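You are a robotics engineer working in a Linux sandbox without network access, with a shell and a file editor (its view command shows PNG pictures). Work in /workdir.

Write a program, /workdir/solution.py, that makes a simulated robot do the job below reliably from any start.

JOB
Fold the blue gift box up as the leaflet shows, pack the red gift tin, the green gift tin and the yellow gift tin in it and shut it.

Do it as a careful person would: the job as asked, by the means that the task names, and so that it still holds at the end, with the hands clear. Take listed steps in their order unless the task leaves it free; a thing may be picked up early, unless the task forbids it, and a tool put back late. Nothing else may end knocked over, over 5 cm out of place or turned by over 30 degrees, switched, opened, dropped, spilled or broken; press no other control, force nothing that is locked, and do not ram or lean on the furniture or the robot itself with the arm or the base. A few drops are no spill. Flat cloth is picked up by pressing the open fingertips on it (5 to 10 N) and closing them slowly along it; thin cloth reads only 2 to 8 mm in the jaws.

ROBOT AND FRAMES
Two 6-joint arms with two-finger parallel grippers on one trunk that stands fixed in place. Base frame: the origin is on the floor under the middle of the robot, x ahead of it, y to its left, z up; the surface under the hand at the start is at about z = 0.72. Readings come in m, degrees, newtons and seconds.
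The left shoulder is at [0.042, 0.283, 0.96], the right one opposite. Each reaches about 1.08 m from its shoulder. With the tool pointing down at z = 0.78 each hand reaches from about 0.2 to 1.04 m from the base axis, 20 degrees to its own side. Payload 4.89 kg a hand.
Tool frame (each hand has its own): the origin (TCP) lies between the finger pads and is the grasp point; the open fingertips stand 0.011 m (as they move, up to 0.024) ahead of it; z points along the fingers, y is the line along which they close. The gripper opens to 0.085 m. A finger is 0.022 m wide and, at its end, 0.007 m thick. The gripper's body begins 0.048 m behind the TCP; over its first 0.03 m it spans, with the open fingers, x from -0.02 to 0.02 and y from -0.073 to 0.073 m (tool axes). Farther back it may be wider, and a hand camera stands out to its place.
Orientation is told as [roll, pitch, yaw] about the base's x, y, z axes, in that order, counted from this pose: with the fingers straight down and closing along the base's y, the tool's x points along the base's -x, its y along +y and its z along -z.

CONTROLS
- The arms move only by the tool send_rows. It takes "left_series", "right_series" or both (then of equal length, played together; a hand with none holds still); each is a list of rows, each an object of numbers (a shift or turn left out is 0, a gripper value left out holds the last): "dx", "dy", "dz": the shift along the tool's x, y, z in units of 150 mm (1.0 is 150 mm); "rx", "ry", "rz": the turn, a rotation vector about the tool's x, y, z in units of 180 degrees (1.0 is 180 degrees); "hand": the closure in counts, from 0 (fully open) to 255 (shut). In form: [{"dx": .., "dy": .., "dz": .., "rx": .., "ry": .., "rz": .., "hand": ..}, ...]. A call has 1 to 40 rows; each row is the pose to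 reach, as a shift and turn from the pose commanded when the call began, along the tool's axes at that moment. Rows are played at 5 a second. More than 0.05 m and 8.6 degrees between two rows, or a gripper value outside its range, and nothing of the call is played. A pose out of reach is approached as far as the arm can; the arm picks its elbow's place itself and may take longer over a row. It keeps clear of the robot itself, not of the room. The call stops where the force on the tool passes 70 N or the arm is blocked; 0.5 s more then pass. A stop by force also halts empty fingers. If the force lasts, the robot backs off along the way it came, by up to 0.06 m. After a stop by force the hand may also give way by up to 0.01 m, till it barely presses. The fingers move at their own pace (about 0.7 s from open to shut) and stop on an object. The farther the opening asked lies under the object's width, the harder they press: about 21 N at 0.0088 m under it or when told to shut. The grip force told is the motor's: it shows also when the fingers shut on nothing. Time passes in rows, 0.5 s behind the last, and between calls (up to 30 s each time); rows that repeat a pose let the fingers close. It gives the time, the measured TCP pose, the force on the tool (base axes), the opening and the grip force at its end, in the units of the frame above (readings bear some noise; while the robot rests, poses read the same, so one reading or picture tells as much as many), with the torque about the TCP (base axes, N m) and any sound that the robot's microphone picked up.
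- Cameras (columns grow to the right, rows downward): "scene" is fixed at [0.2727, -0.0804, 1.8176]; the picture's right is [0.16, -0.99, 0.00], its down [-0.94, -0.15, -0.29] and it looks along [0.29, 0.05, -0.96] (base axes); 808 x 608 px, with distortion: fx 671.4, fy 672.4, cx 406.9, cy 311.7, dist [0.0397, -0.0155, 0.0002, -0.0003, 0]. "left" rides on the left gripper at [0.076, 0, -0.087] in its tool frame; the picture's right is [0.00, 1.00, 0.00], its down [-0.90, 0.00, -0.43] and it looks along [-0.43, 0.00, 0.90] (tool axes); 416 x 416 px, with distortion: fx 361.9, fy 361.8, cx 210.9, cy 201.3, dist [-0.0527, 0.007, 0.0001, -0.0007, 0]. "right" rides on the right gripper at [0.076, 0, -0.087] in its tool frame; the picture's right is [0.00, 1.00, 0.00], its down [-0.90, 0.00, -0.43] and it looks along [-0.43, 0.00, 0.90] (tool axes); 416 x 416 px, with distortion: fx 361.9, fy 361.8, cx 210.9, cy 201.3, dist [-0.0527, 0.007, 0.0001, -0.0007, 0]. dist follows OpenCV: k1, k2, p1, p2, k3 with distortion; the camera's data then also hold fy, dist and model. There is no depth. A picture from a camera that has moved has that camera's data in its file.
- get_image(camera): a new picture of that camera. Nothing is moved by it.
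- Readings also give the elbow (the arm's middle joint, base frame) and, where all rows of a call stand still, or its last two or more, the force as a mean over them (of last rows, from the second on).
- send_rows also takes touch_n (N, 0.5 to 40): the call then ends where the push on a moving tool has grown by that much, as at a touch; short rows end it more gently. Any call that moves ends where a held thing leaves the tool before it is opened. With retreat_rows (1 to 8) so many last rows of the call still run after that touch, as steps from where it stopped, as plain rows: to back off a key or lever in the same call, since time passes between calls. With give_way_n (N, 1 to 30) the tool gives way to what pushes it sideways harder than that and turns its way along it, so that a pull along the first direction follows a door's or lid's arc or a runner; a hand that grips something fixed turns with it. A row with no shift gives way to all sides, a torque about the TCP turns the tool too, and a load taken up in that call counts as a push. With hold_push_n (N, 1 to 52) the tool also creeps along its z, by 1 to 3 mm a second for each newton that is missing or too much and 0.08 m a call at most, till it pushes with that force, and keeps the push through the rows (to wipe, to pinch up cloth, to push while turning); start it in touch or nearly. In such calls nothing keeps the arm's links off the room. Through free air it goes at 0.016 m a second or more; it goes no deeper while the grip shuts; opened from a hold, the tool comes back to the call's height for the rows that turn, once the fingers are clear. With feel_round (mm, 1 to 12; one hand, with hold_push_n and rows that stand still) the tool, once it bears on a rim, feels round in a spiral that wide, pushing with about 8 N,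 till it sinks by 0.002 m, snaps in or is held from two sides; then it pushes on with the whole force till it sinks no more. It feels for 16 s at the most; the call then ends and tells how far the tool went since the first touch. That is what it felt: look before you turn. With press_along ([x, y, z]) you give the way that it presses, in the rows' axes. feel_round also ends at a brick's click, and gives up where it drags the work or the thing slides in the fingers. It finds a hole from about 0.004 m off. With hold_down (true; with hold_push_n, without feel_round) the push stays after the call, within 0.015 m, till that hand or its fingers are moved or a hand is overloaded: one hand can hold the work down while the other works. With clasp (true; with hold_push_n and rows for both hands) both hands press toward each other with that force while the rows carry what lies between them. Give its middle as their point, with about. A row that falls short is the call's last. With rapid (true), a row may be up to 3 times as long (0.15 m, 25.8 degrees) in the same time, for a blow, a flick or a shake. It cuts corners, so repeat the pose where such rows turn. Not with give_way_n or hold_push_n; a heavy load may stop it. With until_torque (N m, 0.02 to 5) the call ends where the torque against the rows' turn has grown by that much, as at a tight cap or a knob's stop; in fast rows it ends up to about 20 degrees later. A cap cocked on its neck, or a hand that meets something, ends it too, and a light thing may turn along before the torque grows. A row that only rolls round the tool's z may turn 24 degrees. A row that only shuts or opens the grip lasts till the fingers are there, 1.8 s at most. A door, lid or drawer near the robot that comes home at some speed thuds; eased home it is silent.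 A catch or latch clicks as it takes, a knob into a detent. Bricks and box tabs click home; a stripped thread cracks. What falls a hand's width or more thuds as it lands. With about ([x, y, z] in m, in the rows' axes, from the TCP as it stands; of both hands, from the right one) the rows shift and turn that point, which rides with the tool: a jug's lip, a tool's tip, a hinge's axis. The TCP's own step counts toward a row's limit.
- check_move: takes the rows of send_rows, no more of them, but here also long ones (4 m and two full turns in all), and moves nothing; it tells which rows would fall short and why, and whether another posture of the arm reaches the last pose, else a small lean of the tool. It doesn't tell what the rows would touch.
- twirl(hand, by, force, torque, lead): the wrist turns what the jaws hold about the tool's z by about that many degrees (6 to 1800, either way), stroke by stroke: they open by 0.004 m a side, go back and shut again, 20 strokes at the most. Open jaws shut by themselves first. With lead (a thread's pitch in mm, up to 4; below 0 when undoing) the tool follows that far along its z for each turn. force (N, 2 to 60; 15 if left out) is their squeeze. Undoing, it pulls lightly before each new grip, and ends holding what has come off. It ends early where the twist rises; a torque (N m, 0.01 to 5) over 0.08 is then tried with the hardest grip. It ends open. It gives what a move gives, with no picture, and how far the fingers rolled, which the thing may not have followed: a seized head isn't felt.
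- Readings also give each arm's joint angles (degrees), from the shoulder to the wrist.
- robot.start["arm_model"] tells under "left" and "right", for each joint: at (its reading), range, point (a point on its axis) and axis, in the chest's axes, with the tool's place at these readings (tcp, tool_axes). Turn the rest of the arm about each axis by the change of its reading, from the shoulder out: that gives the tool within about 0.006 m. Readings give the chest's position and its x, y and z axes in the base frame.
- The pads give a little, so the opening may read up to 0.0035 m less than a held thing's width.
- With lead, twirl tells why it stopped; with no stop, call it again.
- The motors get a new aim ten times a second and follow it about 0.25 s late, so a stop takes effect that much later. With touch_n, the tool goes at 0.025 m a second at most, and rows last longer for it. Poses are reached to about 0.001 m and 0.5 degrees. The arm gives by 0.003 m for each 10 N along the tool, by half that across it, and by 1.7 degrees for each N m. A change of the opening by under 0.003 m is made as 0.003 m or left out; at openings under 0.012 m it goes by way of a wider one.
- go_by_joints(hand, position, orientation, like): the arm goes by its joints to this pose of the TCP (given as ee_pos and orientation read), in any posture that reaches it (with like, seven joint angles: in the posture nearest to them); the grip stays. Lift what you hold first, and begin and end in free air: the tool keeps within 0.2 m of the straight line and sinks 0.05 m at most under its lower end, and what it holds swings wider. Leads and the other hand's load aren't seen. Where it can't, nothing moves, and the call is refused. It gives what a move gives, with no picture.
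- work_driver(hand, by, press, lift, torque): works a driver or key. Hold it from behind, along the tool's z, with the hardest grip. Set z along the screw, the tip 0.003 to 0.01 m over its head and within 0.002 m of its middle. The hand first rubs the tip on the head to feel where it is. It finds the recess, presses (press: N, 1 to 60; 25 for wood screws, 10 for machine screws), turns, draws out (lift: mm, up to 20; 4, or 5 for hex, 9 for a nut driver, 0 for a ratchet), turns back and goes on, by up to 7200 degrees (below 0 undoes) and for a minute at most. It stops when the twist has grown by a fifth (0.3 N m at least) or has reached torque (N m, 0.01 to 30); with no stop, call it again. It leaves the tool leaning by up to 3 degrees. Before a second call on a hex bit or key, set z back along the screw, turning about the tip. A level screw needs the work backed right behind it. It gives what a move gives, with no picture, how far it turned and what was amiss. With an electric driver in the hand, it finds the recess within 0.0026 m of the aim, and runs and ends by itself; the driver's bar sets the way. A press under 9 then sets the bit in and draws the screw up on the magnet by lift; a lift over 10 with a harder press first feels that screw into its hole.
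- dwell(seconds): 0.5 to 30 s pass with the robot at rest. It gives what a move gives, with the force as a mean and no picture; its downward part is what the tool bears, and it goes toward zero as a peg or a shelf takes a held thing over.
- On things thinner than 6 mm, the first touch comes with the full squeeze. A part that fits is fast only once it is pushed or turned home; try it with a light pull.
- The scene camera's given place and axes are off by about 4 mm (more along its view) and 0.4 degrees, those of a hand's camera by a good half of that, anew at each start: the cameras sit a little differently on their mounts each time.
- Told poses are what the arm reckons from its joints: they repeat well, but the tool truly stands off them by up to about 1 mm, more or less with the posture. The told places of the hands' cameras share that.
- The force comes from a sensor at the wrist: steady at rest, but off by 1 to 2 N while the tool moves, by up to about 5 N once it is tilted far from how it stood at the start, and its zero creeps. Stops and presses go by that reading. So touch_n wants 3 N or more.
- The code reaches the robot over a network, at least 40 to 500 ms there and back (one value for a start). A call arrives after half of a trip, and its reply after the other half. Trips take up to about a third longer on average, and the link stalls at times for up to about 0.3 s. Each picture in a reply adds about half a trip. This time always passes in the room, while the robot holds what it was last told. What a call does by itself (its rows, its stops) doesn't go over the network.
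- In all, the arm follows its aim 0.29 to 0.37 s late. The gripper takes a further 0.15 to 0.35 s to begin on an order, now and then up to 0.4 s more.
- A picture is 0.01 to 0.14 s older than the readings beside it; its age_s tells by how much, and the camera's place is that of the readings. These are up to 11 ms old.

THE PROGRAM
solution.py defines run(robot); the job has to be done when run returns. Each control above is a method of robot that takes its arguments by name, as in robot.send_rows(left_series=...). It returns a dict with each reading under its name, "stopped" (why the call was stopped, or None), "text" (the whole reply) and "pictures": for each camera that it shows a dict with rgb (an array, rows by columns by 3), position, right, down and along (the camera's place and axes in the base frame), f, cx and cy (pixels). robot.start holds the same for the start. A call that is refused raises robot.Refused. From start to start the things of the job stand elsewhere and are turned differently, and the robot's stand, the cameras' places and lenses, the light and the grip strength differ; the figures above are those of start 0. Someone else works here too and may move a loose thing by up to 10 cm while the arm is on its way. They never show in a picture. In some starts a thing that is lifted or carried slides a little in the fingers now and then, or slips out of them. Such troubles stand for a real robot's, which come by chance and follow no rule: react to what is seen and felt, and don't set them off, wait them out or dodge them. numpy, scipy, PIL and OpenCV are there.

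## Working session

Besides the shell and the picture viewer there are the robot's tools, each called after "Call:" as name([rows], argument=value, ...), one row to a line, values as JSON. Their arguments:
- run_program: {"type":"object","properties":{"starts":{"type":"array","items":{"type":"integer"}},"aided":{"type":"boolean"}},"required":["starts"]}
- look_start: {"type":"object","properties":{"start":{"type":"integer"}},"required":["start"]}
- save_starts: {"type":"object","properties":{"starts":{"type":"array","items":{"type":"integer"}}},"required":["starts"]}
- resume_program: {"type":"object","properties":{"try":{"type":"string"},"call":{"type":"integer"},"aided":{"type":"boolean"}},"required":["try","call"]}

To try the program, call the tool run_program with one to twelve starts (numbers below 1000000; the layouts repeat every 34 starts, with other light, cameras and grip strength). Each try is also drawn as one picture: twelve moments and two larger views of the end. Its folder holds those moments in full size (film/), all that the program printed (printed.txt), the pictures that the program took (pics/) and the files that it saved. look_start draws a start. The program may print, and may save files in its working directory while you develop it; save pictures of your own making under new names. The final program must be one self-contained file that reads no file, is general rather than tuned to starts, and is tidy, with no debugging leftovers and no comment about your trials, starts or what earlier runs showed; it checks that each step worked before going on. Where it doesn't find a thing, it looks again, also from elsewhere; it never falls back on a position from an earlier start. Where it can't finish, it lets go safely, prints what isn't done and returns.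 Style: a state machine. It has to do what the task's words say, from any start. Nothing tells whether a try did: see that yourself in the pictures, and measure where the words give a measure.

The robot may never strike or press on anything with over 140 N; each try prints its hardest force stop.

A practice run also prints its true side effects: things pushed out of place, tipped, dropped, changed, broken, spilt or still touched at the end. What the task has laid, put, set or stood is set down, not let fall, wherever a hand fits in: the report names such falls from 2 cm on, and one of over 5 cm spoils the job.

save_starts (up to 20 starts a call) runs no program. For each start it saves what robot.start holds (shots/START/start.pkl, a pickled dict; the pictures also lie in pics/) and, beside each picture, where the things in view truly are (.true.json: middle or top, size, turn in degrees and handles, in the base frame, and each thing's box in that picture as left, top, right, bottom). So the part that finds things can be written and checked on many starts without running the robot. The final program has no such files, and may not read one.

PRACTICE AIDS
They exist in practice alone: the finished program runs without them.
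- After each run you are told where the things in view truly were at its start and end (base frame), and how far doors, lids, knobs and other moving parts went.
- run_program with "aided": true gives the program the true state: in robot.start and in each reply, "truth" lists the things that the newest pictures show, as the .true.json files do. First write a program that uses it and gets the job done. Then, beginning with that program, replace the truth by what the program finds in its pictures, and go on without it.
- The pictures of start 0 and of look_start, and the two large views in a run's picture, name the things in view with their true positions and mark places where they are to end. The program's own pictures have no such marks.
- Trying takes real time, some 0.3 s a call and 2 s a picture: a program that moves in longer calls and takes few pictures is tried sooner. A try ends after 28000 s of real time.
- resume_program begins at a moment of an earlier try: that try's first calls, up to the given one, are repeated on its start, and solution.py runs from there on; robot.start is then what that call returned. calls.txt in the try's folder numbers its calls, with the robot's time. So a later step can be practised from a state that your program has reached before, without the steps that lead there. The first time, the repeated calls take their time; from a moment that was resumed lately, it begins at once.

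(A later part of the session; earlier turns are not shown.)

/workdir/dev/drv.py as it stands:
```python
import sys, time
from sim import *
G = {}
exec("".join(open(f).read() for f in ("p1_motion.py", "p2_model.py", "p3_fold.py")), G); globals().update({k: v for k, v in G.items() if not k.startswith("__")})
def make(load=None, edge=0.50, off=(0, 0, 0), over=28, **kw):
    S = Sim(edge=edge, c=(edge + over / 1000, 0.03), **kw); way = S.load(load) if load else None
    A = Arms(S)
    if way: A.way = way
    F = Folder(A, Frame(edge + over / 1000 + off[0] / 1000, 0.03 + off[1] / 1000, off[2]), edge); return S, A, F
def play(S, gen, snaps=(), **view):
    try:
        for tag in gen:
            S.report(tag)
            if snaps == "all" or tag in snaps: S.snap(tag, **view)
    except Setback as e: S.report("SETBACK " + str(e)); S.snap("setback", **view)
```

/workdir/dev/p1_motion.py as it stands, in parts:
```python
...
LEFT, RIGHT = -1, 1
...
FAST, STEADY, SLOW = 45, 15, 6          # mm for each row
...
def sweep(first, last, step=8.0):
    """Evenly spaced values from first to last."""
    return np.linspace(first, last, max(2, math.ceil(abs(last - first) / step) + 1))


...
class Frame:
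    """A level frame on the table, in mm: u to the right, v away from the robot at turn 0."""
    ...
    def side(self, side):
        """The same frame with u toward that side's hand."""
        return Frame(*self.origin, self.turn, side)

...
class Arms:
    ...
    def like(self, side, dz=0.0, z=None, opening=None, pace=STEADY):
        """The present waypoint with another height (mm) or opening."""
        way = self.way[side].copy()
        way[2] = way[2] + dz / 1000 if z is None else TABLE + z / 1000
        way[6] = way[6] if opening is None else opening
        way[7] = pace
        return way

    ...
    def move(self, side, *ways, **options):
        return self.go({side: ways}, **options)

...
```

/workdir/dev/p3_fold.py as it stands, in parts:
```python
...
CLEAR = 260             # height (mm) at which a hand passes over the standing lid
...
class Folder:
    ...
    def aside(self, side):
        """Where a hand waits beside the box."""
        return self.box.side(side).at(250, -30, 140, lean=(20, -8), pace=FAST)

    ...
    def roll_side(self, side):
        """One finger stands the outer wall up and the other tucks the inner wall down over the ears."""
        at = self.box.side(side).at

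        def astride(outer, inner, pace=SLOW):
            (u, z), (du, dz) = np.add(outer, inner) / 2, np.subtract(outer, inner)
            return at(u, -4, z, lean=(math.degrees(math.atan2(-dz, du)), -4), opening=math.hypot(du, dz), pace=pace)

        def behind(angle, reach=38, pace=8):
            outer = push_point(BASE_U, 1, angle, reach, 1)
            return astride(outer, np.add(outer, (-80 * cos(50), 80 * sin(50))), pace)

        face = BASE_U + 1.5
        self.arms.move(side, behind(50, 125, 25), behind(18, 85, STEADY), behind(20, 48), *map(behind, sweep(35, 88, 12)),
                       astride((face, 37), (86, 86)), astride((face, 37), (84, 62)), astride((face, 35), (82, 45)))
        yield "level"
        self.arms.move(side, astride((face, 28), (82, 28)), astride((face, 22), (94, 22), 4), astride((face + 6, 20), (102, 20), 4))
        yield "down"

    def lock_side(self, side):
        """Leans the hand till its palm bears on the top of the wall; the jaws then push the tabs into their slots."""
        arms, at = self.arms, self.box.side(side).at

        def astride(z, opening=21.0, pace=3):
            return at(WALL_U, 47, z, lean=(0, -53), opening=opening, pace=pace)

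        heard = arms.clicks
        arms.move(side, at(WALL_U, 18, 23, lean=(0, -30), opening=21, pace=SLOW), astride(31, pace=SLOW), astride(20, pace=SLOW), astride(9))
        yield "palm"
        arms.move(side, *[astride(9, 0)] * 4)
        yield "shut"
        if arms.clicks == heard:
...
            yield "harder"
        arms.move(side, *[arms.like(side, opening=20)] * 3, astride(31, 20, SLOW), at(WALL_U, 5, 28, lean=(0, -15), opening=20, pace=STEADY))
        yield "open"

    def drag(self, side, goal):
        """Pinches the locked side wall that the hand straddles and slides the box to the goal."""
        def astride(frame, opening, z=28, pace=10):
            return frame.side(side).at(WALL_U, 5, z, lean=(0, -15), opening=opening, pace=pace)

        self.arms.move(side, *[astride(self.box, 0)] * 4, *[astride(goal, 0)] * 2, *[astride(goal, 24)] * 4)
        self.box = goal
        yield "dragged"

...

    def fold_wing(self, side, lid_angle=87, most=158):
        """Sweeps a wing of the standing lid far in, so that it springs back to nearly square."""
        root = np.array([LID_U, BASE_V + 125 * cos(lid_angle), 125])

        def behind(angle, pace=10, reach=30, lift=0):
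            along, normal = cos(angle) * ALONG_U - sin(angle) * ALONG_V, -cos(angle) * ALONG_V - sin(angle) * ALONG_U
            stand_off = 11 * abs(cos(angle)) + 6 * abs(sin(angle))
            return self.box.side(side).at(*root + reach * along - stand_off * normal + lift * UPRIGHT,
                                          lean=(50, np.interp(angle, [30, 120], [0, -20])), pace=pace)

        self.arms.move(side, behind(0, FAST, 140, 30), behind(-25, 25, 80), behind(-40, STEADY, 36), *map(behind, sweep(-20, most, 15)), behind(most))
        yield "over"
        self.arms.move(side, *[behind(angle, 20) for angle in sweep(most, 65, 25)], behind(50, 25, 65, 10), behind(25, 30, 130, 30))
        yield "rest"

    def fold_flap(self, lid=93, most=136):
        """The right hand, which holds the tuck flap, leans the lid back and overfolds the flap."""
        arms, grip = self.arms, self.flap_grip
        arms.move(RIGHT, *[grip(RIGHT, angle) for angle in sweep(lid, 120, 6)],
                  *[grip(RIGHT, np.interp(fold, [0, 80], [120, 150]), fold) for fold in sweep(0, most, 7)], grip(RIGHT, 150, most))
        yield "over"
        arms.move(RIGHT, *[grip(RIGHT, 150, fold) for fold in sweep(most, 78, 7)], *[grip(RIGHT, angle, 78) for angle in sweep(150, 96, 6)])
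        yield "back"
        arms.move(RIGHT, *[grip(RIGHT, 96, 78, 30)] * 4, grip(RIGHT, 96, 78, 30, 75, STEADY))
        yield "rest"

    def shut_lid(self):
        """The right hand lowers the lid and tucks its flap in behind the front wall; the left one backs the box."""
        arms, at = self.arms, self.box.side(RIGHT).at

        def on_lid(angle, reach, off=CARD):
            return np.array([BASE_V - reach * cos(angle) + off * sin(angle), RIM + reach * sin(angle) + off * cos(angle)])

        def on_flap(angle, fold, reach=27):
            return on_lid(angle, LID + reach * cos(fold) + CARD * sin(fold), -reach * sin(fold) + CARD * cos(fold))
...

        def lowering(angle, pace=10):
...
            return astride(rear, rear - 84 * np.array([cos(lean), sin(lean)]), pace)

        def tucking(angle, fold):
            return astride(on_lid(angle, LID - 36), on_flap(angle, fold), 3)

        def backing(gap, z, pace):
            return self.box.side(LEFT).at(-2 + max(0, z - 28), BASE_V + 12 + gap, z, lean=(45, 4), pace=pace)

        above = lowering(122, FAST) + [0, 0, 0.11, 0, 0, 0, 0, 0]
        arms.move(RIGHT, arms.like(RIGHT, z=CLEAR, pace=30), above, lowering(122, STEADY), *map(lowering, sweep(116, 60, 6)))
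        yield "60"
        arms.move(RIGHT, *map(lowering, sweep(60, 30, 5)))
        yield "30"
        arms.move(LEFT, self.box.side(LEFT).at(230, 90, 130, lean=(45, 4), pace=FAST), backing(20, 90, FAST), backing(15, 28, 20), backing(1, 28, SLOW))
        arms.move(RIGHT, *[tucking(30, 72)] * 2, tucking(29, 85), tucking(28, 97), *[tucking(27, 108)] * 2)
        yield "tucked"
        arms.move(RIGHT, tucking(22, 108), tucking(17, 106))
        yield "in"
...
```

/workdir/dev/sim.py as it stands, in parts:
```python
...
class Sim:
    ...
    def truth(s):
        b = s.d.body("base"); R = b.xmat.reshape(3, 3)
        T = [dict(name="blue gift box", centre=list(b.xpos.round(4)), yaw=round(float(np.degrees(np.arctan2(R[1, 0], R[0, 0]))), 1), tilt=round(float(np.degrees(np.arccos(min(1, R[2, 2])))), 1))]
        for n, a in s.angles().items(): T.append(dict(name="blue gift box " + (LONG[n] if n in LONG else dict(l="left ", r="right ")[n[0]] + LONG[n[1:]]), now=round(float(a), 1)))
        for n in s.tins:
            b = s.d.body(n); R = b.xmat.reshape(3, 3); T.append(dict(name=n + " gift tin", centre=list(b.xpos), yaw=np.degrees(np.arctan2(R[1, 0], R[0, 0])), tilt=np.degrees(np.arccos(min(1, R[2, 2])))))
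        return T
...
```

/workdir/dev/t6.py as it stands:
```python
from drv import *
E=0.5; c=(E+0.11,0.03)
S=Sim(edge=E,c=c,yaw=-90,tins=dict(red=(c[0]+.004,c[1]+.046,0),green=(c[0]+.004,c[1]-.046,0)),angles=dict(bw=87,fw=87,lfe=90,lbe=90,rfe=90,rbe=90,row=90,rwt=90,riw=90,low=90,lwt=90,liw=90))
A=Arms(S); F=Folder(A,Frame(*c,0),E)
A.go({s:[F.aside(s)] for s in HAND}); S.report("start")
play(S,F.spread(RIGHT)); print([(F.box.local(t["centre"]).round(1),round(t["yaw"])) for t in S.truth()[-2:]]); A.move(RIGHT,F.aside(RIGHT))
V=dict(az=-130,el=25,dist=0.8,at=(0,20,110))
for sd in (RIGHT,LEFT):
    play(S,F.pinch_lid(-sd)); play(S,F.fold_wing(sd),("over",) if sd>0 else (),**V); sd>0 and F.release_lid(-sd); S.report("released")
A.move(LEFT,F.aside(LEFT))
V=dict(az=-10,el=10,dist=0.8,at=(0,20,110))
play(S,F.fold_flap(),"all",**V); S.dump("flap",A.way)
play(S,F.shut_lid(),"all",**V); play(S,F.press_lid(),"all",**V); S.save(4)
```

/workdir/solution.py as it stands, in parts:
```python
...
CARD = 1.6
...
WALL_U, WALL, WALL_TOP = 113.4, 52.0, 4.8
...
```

```bash
cd /workdir/dev; python - <<'E'
s=open('p3_fold.py').read()
s=s.replace("astride((face + 6, 20), (102, 20), 4))","astride((face + 3, 20), (104, 20), 4))")
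i=s.index('    def lock_side'); j=s.index('    def drag')
s=s[:i]+'''    def pinch_wall(self, side):
        self.arms.move(side, *[self.box.side(side).at(WALL_U, -4, 19, lean=(0, -4), pace=4)] * 4)
        yield "pinch"

    def lock_side(self, side):
        """Leans the hand till its palm bears on the top of the wall; the jaws then push the tabs into their slots."""
        arms, at = self.arms, self.box.side(side).at

        def astride(z, opening=16.0, pace=3):
            return at(WALL_U, 47, z, lean=(0, -53), opening=opening, pace=pace)

        heard = arms.clicks
        arms.move(side, *[at(WALL_U, -4, 19, lean=(0, -4), opening=16)] * 4)
        arms.move(side, at(WALL_U, 18, 23, lean=(0, -30), opening=16, pace=SLOW), astride(31, pace=SLOW), astride(20, pace=SLOW), astride(9))
        yield "palm"
        arms.move(side, *[astride(9, 0)] * 4)
        yield "shut"
        if arms.clicks == heard:
            arms.move(side, astride(1, 0), *[astride(1)] * 4)
            yield "harder"
        arms.move(side, *[arms.like(side, opening=20)] * 3, astride(31, 20, SLOW), at(WALL_U, 5, 28, lean=(0, -15), opening=20, pace=STEADY))
        yield "open"

'''+s[j:]
s=s.replace("most=158","most=172")
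i=s.index('    def fold_flap'); j=s.index('    def shut_lid')
s=s[:i]+'''    def fold_flap(self, lid=93, most=138):
        """The right hand, which holds the tuck flap, lays the lid back and overfolds the flap."""
        arms, grip = self.arms, self.flap_grip
        arms.move(RIGHT, *[grip(RIGHT, angle, angle - lid + 8 * (angle > lid)) for angle in sweep(lid, 168, 5)],
                  *[grip(RIGHT, 168, fold) for fold in sweep(85, most, 7)], grip(RIGHT, 168, most))
        yield "over"
        arms.move(RIGHT, *[grip(RIGHT, 168, fold) for fold in sweep(most, 76, 7)], *[grip(RIGHT, angle, 76) for angle in sweep(168, 112, 6)])
        yield "back"
        arms.move(RIGHT, *[grip(RIGHT, 112, 76, 30)] * 4, grip(RIGHT, 112, 76, 30, 70, STEADY))
        yield "rest"

'''+s[j:]
s=s.replace('''        def lowering(angle, pace=10):
            rear, lean = on_lid(angle, LID - 36, np.interp(angle, [60, 90], [CARD, 10])), np.interp(angle, [30, 70, 125], [8, 0, -28])
''','''        def lowering(angle, pace=10):
            rear, lean = on_lid(angle, LID - 36), np.interp(angle, [30, 70], [8, 0])
            if angle > 80:
                rear = on_lid(angle, LID) - (0, np.interp(angle, [80, 130], [35, 16]))
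''')
s=s.replace("above = lowering(122, FAST) + [0, 0, 0.11, 0, 0, 0, 0, 0]","above = lowering(142, FAST) + [0, 0, 0.11, 0, 0, 0, 0, 0]").replace("arms.like(RIGHT, z=CLEAR, pace=30), above, lowering(122, STEADY), *map(lowering, sweep(116, 60, 6))","arms.like(RIGHT, z=CLEAR - 20, pace=30), above, lowering(142, STEADY), *map(lowering, sweep(136, 60, 6))")
s+='''
    def take_tin(self, side, tin):
        def over(z, opening, pace):
            return tin.at(0, 0, z, lean=(0, -10), opening=opening, pace=pace)

        self.arms.move(side, self.arms.like(side, z=120, pace=FAST), over(100, 80, FAST), over(35, 80, 25), over(9, 80, 10), *[over(9, 44, 10)] * 4)
        yield "grip"
        self.arms.move(side, over(20, 44, SLOW), over(48, 44, STEADY), carrying=True)
        yield "lifted"

    def put_tin(self, side, u):
        def over(z, opening=44, pace=STEADY):
            return self.box.at(u, 4, z, lean=(0, -10), opening=opening, pace=pace)

        at = self.box.side(side).at
        self.arms.move(side, at(260, -15, 48, lean=(0, -10), opening=44, pace=30), at(190, -5, 80, lean=(0, -10), opening=44, pace=25), over(80, pace=25), over(20), over(9.5, pace=3), carrying=True)
        yield "down"
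        self.arms.move(side, *[over(9.5, 61)] * 4, over(30, 61, 8), over(100, 61, 25))
        yield "put"
'''
open('p3_fold.py','w').write(s)
s=open('t6.py').read()
s=s.replace("E+0.11","E+0.09").replace("green=(c[0]+.004,c[1]-.046,0))","green=(c[0]+.004,c[1]-.046,0),yellow=(0.8,0.4,30))").replace("S.truth()[-2:]]); A.move(RIGHT,F.aside(RIGHT))","S.truth()[-3:]]); A.move(RIGHT,F.aside(RIGHT)); play(S,F.take_tin(LEFT,Frame(0.8,0.4,30))); play(S,F.put_tin(LEFT,0)); A.move(LEFT,F.aside(LEFT))")
open('t6.py','w').write(s)
E
python t6.py | cut -c1-250
```

```text
[start 2s] fw=87 bw=87 lfe=90 rfe=90 lbe=90 rbe=90 low=90 row=90 lwt=90 rwt=90 liw=90 riw=90 x=590 y=30 yaw=-90 lock=lr | 
[spread 8s]  | 
[(array([-73.5,   5.1]), -5), (array([73.5,  5.1]), 5), (array([-370.,  210.]), 30)]
[grip 14s]  | l:pad>yellow=43.6
[lifted 15s]  | l:pad>yellow=43.5
[down 22s]  | l:pad>yellow=43.6
[put 24s]  | 
[pinch 31s]  | l:pad>tf=40.2
[over 38s] bw=85 lid=1 tf=1 rlw=169 x=588 | l:pad>tf=57.8 r:pad>rlw=2.7
[rest 40s] bw=86 lid=0 rlw=88 | r:pad>rlw=2.1 l:pad>tf=61.5
[released 45s] bw=87 tf=0 rlw=87 | 
[pinch 50s] tf=1 | r:pad>tf=40.2
[over 57s] bw=85 llw=171 x=586 | r:pad>tf=68.3 l:pad>llw=2.6
[rest 60s] bw=86 llw=89 x=587 | l:pad>llw=1.8 r:pad>tf=60.3
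[released 60s]  | 
[over 70s] lid=-74 tf=138 llw=88 x=590 | r:pad>tf=50.7
[back 77s] bw=91 lid=-24 tf=77 x=591 | r:pad>tf=47.3
[rest 79s] bw=86 lid=-35 tf=71 | r:pad>tf=0.5
[60 88s] bw=91 lid=28 tf=70 | r:palm>tf=2.1 r:pad>lid=1.3
[30 90s] lid=58 | r:pad>lid=0.8
[tucked 97s] lid=63 tf=109 x=589 yaw=-89 | r:pad>lid=1.1 l:couplerp>bw=3.3 r:pad>tf=3.5
[in 99s] lid=73 tf=107 | l:couplerp>bw=2.0 r:pad>tf=3.0
[down 102s] fw=86 lid=89 tf=90 | l:couplerp>bw=1.0 r:pad>lid=2.6
[free 105s] bw=90 lid=90 tf=88 | 
[pressed 110s] bw=89 lid=93 tf=85 | r:pad>lid=9.8
[end 112s] fw=87 bw=88 lid=94 | 
```

View /workdir/v/a.png

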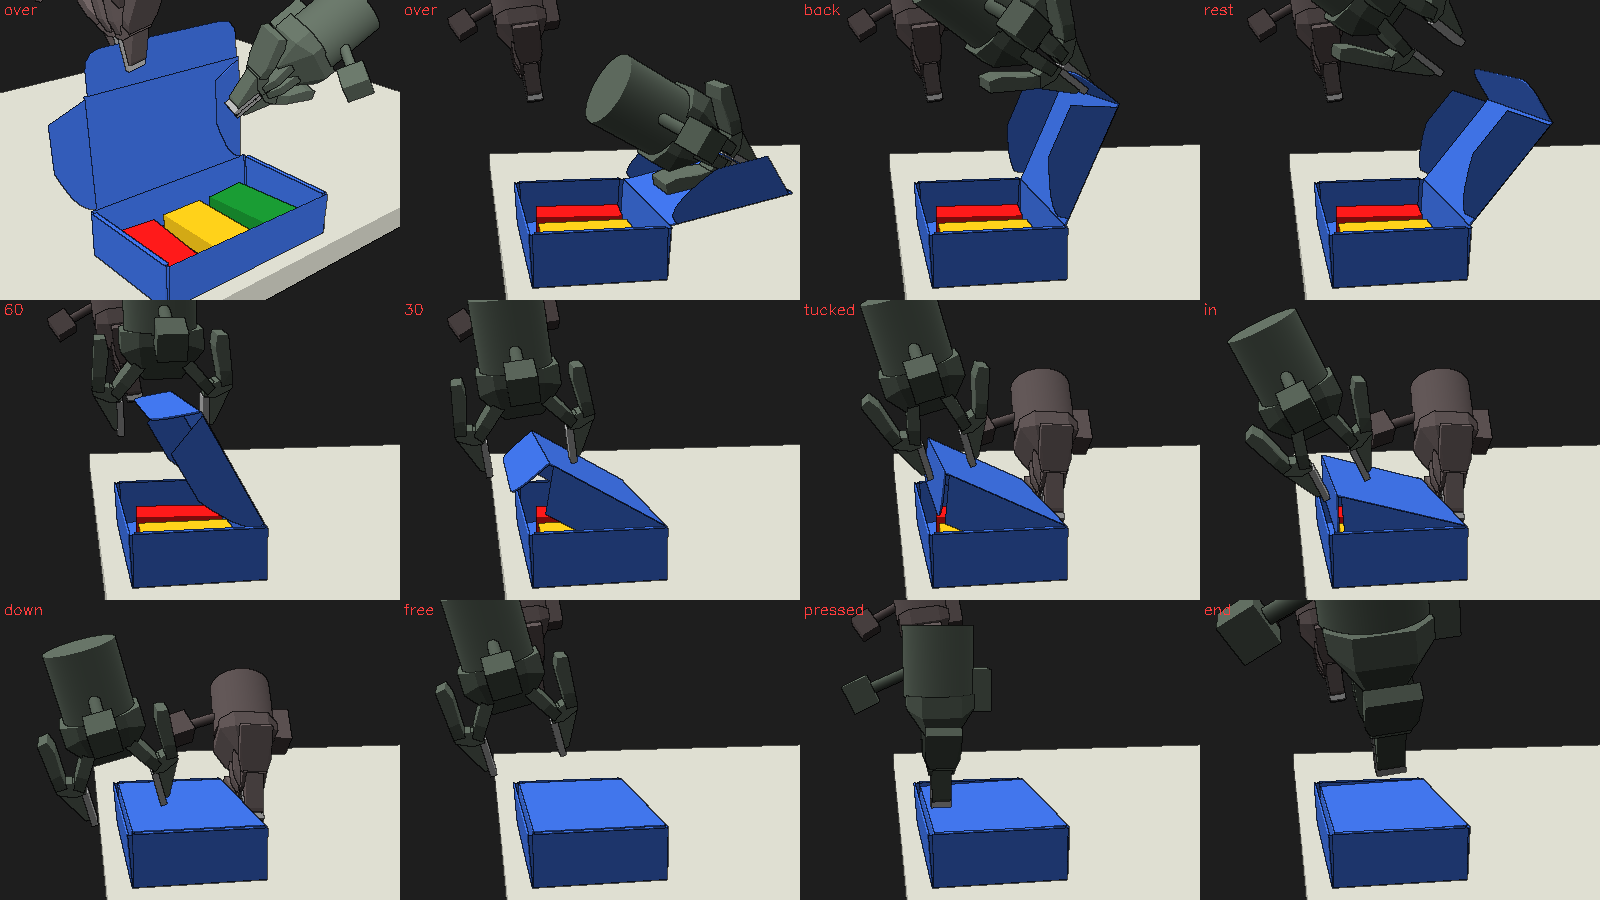

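```bash
cd /workdir/dev; ls -la; wc -l *.py; cat p1_motion.py p2_model.py
```

```text
total 3776
drwxr-xr-x 2 agent agent    4096 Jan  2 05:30 .
drwxr-xr-x 8 agent agent    4096 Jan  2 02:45 ..
-rw-r--r-- 1 agent agent    1251 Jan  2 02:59 cam.py
-rw-r--r-- 1 agent agent     505 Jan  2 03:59 crop.py
-rw-r--r-- 1 agent agent     760 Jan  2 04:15 drv.py
-rw-r--r-- 1 agent agent    1354 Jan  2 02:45 e1.py
-rw-r--r-- 1 agent agent    2583 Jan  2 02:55 e2.py
-rw-r--r-- 1 agent agent     987 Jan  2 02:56 e3.py
-rw-r--r-- 1 agent agent    2221 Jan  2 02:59 e4.py
-rw-r--r-- 1 agent agent    1180 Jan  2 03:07 e5.py
-rw-r--r-- 1 agent agent    2489 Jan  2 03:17 e6.py
-rw-r--r-- 1 agent agent    4247 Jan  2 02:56 lib0.py
-rw-r--r-- 1 agent agent     553 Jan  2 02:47 mont.py
-rw-r--r-- 1 agent agent    7439 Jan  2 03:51 p1_motion.py
-rw-r--r-- 1 agent agent     279 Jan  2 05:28 p2_model.py
-rw-r--r-- 1 agent agent   18577 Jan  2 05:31 p3_fold.py
-rw-r--r-- 1 agent agent 3687812 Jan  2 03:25 ref.npy
-rw-r--r-- 1 agent agent   22655 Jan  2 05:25 sim.py
-rw-r--r-- 1 agent agent    2545 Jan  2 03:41 st_back.pkl
-rw-r--r-- 1 agent agent    2545 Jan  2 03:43 st_ears.pkl
-rw-r--r-- 1 agent agent    3025 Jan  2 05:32 st_flap.pkl
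-rw-r--r-- 1 agent agent    2545 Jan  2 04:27 st_folded.pkl
-rw-r--r-- 1 agent agent    2579 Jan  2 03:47 st_pressed.pkl
-rw-r--r-- 1 agent agent    2545 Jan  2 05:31 st_roll.pkl
-rw-r--r-- 1 agent agent     950 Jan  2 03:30 t1.py
-rw-r--r-- 1 agent agent     316 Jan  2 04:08 t2.py
-rw-r--r-- 1 agent agent     487 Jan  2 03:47 t3.py
-rw-r--r-- 1 agent agent     463 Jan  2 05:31 t4.py
-rw-r--r-- 1 agent agent    1007 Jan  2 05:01 t5.py
-rw-r--r-- 1 agent agent     987 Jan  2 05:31 t6.py
-rw-r--r-- 1 agent agent     518 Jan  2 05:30 t7.py
-rw-r--r-- 1 agent agent    1239 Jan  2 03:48 x0.py
-rw-r--r-- 1 agent agent     690 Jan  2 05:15 x1.py
   22 cam.py
    9 crop.py
   15 drv.py
   25 e1.py
   36 e2.py
   16 e3.py
   34 e4.py
   17 e5.py
   34 e6.py
   83 lib0.py
   10 mont.py
  177 p1_motion.py
   10 p2_model.py
  335 p3_fold.py
  232 sim.py
   14 t1.py
    6 t2.py
   10 t3.py
   10 t4.py
   16 t5.py
   13 t6.py
    6 t7.py
   22 x0.py
   10 x1.py
 1162 total
import math
import re

import cv2
import numpy as np
from scipy import optimize
from scipy.spatial.transform import Rotation

TABLE = 0.72
HAND = {-1: "left", 1: "right"}
LEFT, RIGHT = -1, 1
DOWN = np.diag([-1.0, 1.0, -1.0])
FAST, STEADY, SLOW = 45, 15, 6          # mm for each row
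WIDEST = 85


class Setback(Exception):
    """A step did not go as planned."""


def sin(degrees):
    return math.sin(math.radians(degrees))


def cos(degrees):
    return math.cos(math.radians(degrees))


def wrap(degrees, period=360.0):
    return (degrees + period / 2) % period - period / 2


def turn_matrix(degrees):
    return np.array([[cos(degrees), -sin(degrees)], [sin(degrees), cos(degrees)]])


def sweep(first, last, step=8.0):
    """Evenly spaced values from first to last."""
    return np.linspace(first, last, max(2, math.ceil(abs(last - first) / step) + 1))


# ---------------------------------------------------------------- moving the hands
# A waypoint is [x, y, z of the fingertips' middle (m), spin, lean to +x, lean to +y (degrees),
# opening (mm), pace (mm a row)]. At spin 0 the hand's camera is on the robot's side.

def tip_ahead(opening):
    """How far the fingertips stand ahead of the TCP (m)."""
    return (math.sqrt(57.5 ** 2 - (opening / 2 - 5.7) ** 2) - 33.0) / 1000


def turn_of(spin, lean_x, lean_y):
    return Rotation.from_rotvec([-lean_y, lean_x, 0.0], degrees=True) * Rotation.from_euler("z", spin, degrees=True)


def spin_and_lean(turn, near):
    """Splits a rotation into the spin next to near and the lean."""
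    up = turn.apply([0.0, 0.0, 1.0])
    lean = up[:2] / max(np.hypot(*up[:2]), 1e-9) * math.degrees(math.acos(min(1.0, up[2])))
    spin = (turn_of(0.0, *lean).inv() * turn).as_rotvec(degrees=True)[2]
    return near + wrap(spin - near), *lean


def tool_pose(way):
    axes = turn_of(*way[3:6]).as_matrix() @ DOWN
    return way[:3] - axes[:, 2] * tip_ahead(way[6]), axes


class Frame:
    """A level frame on the table, in mm: u to the right, v away from the robot at turn 0."""

    def __init__(self, x, y, turn, mirror=1):
        self.origin, self.turn, self.mirror = np.array([x, y], float), turn, mirror
        self.axes = turn_matrix(turn) @ np.array([[0.0, 1.0], [-mirror, 0.0]])

    def side(self, side):
        """The same frame with u toward that side's hand."""
        return Frame(*self.origin, self.turn, side)

    def world(self, points):
        points = np.asarray(points, float) / 1000
        flat = self.origin + points[..., :2] @ self.axes.T
        return flat if points.shape[-1] == 2 else np.concatenate([flat, TABLE + points[..., 2:]], -1)

    def local(self, xy):
        return (np.asarray(xy)[..., :2] - self.origin) @ self.axes * 1000

    def at(self, u, v, z, spin=0.0, lean=(0.0, 0.0), opening=0.0, pace=STEADY):
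        return np.array([*self.world([u, v, z]), self.turn + self.mirror * spin,
                         *self.axes @ lean, opening, pace])

    def swung(self, way, point, axis, degrees):
        """A waypoint turned about a line of this frame."""
        centre = self.world(point)
        turn = Rotation.from_rotvec((self.world(np.add(point, axis)) - centre) * 1000 * self.mirror * degrees,
                                    degrees=True)
        return np.array([*centre + turn.apply(way[:3] - centre),
                         *spin_and_lean(turn * turn_of(*way[3:6]), way[3]), *way[6:]])


class Arms:
    """Plays waypoint paths as rows and keeps track of the commanded poses."""

    def __init__(self, robot):
        self.robot, self.reply = robot, robot.start
        self.way = {side: self.measured(side) for side in HAND}
        self.clicks = 0

    def reading(self, side, name):
        return np.array(self.reply[f"{HAND[side]}_{name}"], float)

    def opening(self, side):
        return float(self.reading(side, "width")) * 1000

    def measured(self, side, opening=None):
        """The measured pose as a waypoint."""
        turn = Rotation.from_euler("xyz", self.reading(side, "orientation"), degrees=True)
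        joints = self.reading(side, "joint angles")
        opening = min(self.opening(side), WIDEST) if opening is None else opening
        return np.array([*self.reading(side, "ee_pos") - turn.apply([0.0, 0.0, tip_ahead(opening)]),
                         *spin_and_lean(turn, side * (joints[0] - joints[6])), opening, FAST])

    def like(self, side, dz=0.0, z=None, opening=None, pace=STEADY):
        """The present waypoint with another height (mm) or opening."""
        way = self.way[side].copy()
        way[2] = way[2] + dz / 1000 if z is None else TABLE + z / 1000
        way[6] = way[6] if opening is None else opening
        way[7] = pace
        return way

    def rows_between(self, first, last):
        (p0, r0), (p1, r1) = tool_pose(first), tool_pose(last)
        turn = np.linalg.norm([last[3] - first[3], np.hypot(*(last[4:6] - first[4:6]))])
        turn = max(turn, math.degrees(Rotation.from_matrix(r0.T @ r1).magnitude()))
        return max(1, math.ceil(np.linalg.norm(p1 - p0) * 1000 / last[7] - 0.01), math.ceil(turn / 7.8))

    def go(self, paths, carrying=False, **options):
        """Plays {side: [waypoints]} together. Returns True where a touch that was asked for ended it."""
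        tracks = {side: [] for side in paths}
        now = {side: self.way[side] for side in paths}
        for index in range(max(map(len, paths.values()))):
            goal = {side: path[min(index, len(path) - 1)] for side, path in paths.items()}
            count = max(self.rows_between(now[side], goal[side]) for side in paths)
            for side in paths:
                tracks[side] += list(np.linspace(now[side], goal[side], count + 1)[1:])
            now = goal
        for first in range(0, max(map(len, tracks.values())), 40):
            part = {side: track[first:first + 40] for side, track in tracks.items()}
            series = {f"{HAND[side]}_series": self.as_rows(side, track) for side, track in part.items()}
            self.reply = self.robot.send_rows(**series, **options)
            self.clicks += "click" in self.reply["text"]
            stopped = self.reply["stopped"]
            if not stopped:
                self.way.update({side: track[-1] for side, track in part.items()})
                continue
            row = re.search(r"row (\d+)", stopped)
            row = first + (int(row[1]) - 1 if row else 0)
            self.way.update({side: self.measured(side, track[row][6]) for side, track in tracks.items()})
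            if "as much as was asked" in stopped:
                return True
            if "left the tool" in stopped and not carrying:
                return self.go({side: track[row:] for side, track in tracks.items()}, **options)
            raise Setback(f"a move was stopped: {stopped}")
        return False

    def move(self, side, *ways, **options):
        return self.go({side: ways}, **options)

    def as_rows(self, side, track):
        origin, axes = tool_pose(self.way[side])
        rows = []
        for way in track:
            position, turned = tool_pose(way)
            shift = axes.T @ (position - origin) / 0.15
            turn = Rotation.from_matrix(axes.T @ turned).as_rotvec() / math.pi
            row = dict(zip(("dx", "dy", "dz", "rx", "ry", "rz"), map(float, [*shift, *turn])))
            rows.append({**row, "hand": float(np.clip(255 * (1 - way[6] / WIDEST), 0, 255))})
        return rows
# ---------------------------------------------------------------- the box (mm)

CARD = 1.6
BASE_U, BASE_V = 115.8, 66.1
WALL_U, WALL, WALL_TOP = 113.4, 52.0, 4.8
LID_U, LID, FLAP = 107.4, 129.7, 46.9
RIM = WALL + CARD / 2
TIN_LENGTH, TIN_WIDTH, TIN_HEIGHT = 102.0, 54.0, 22.0
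```

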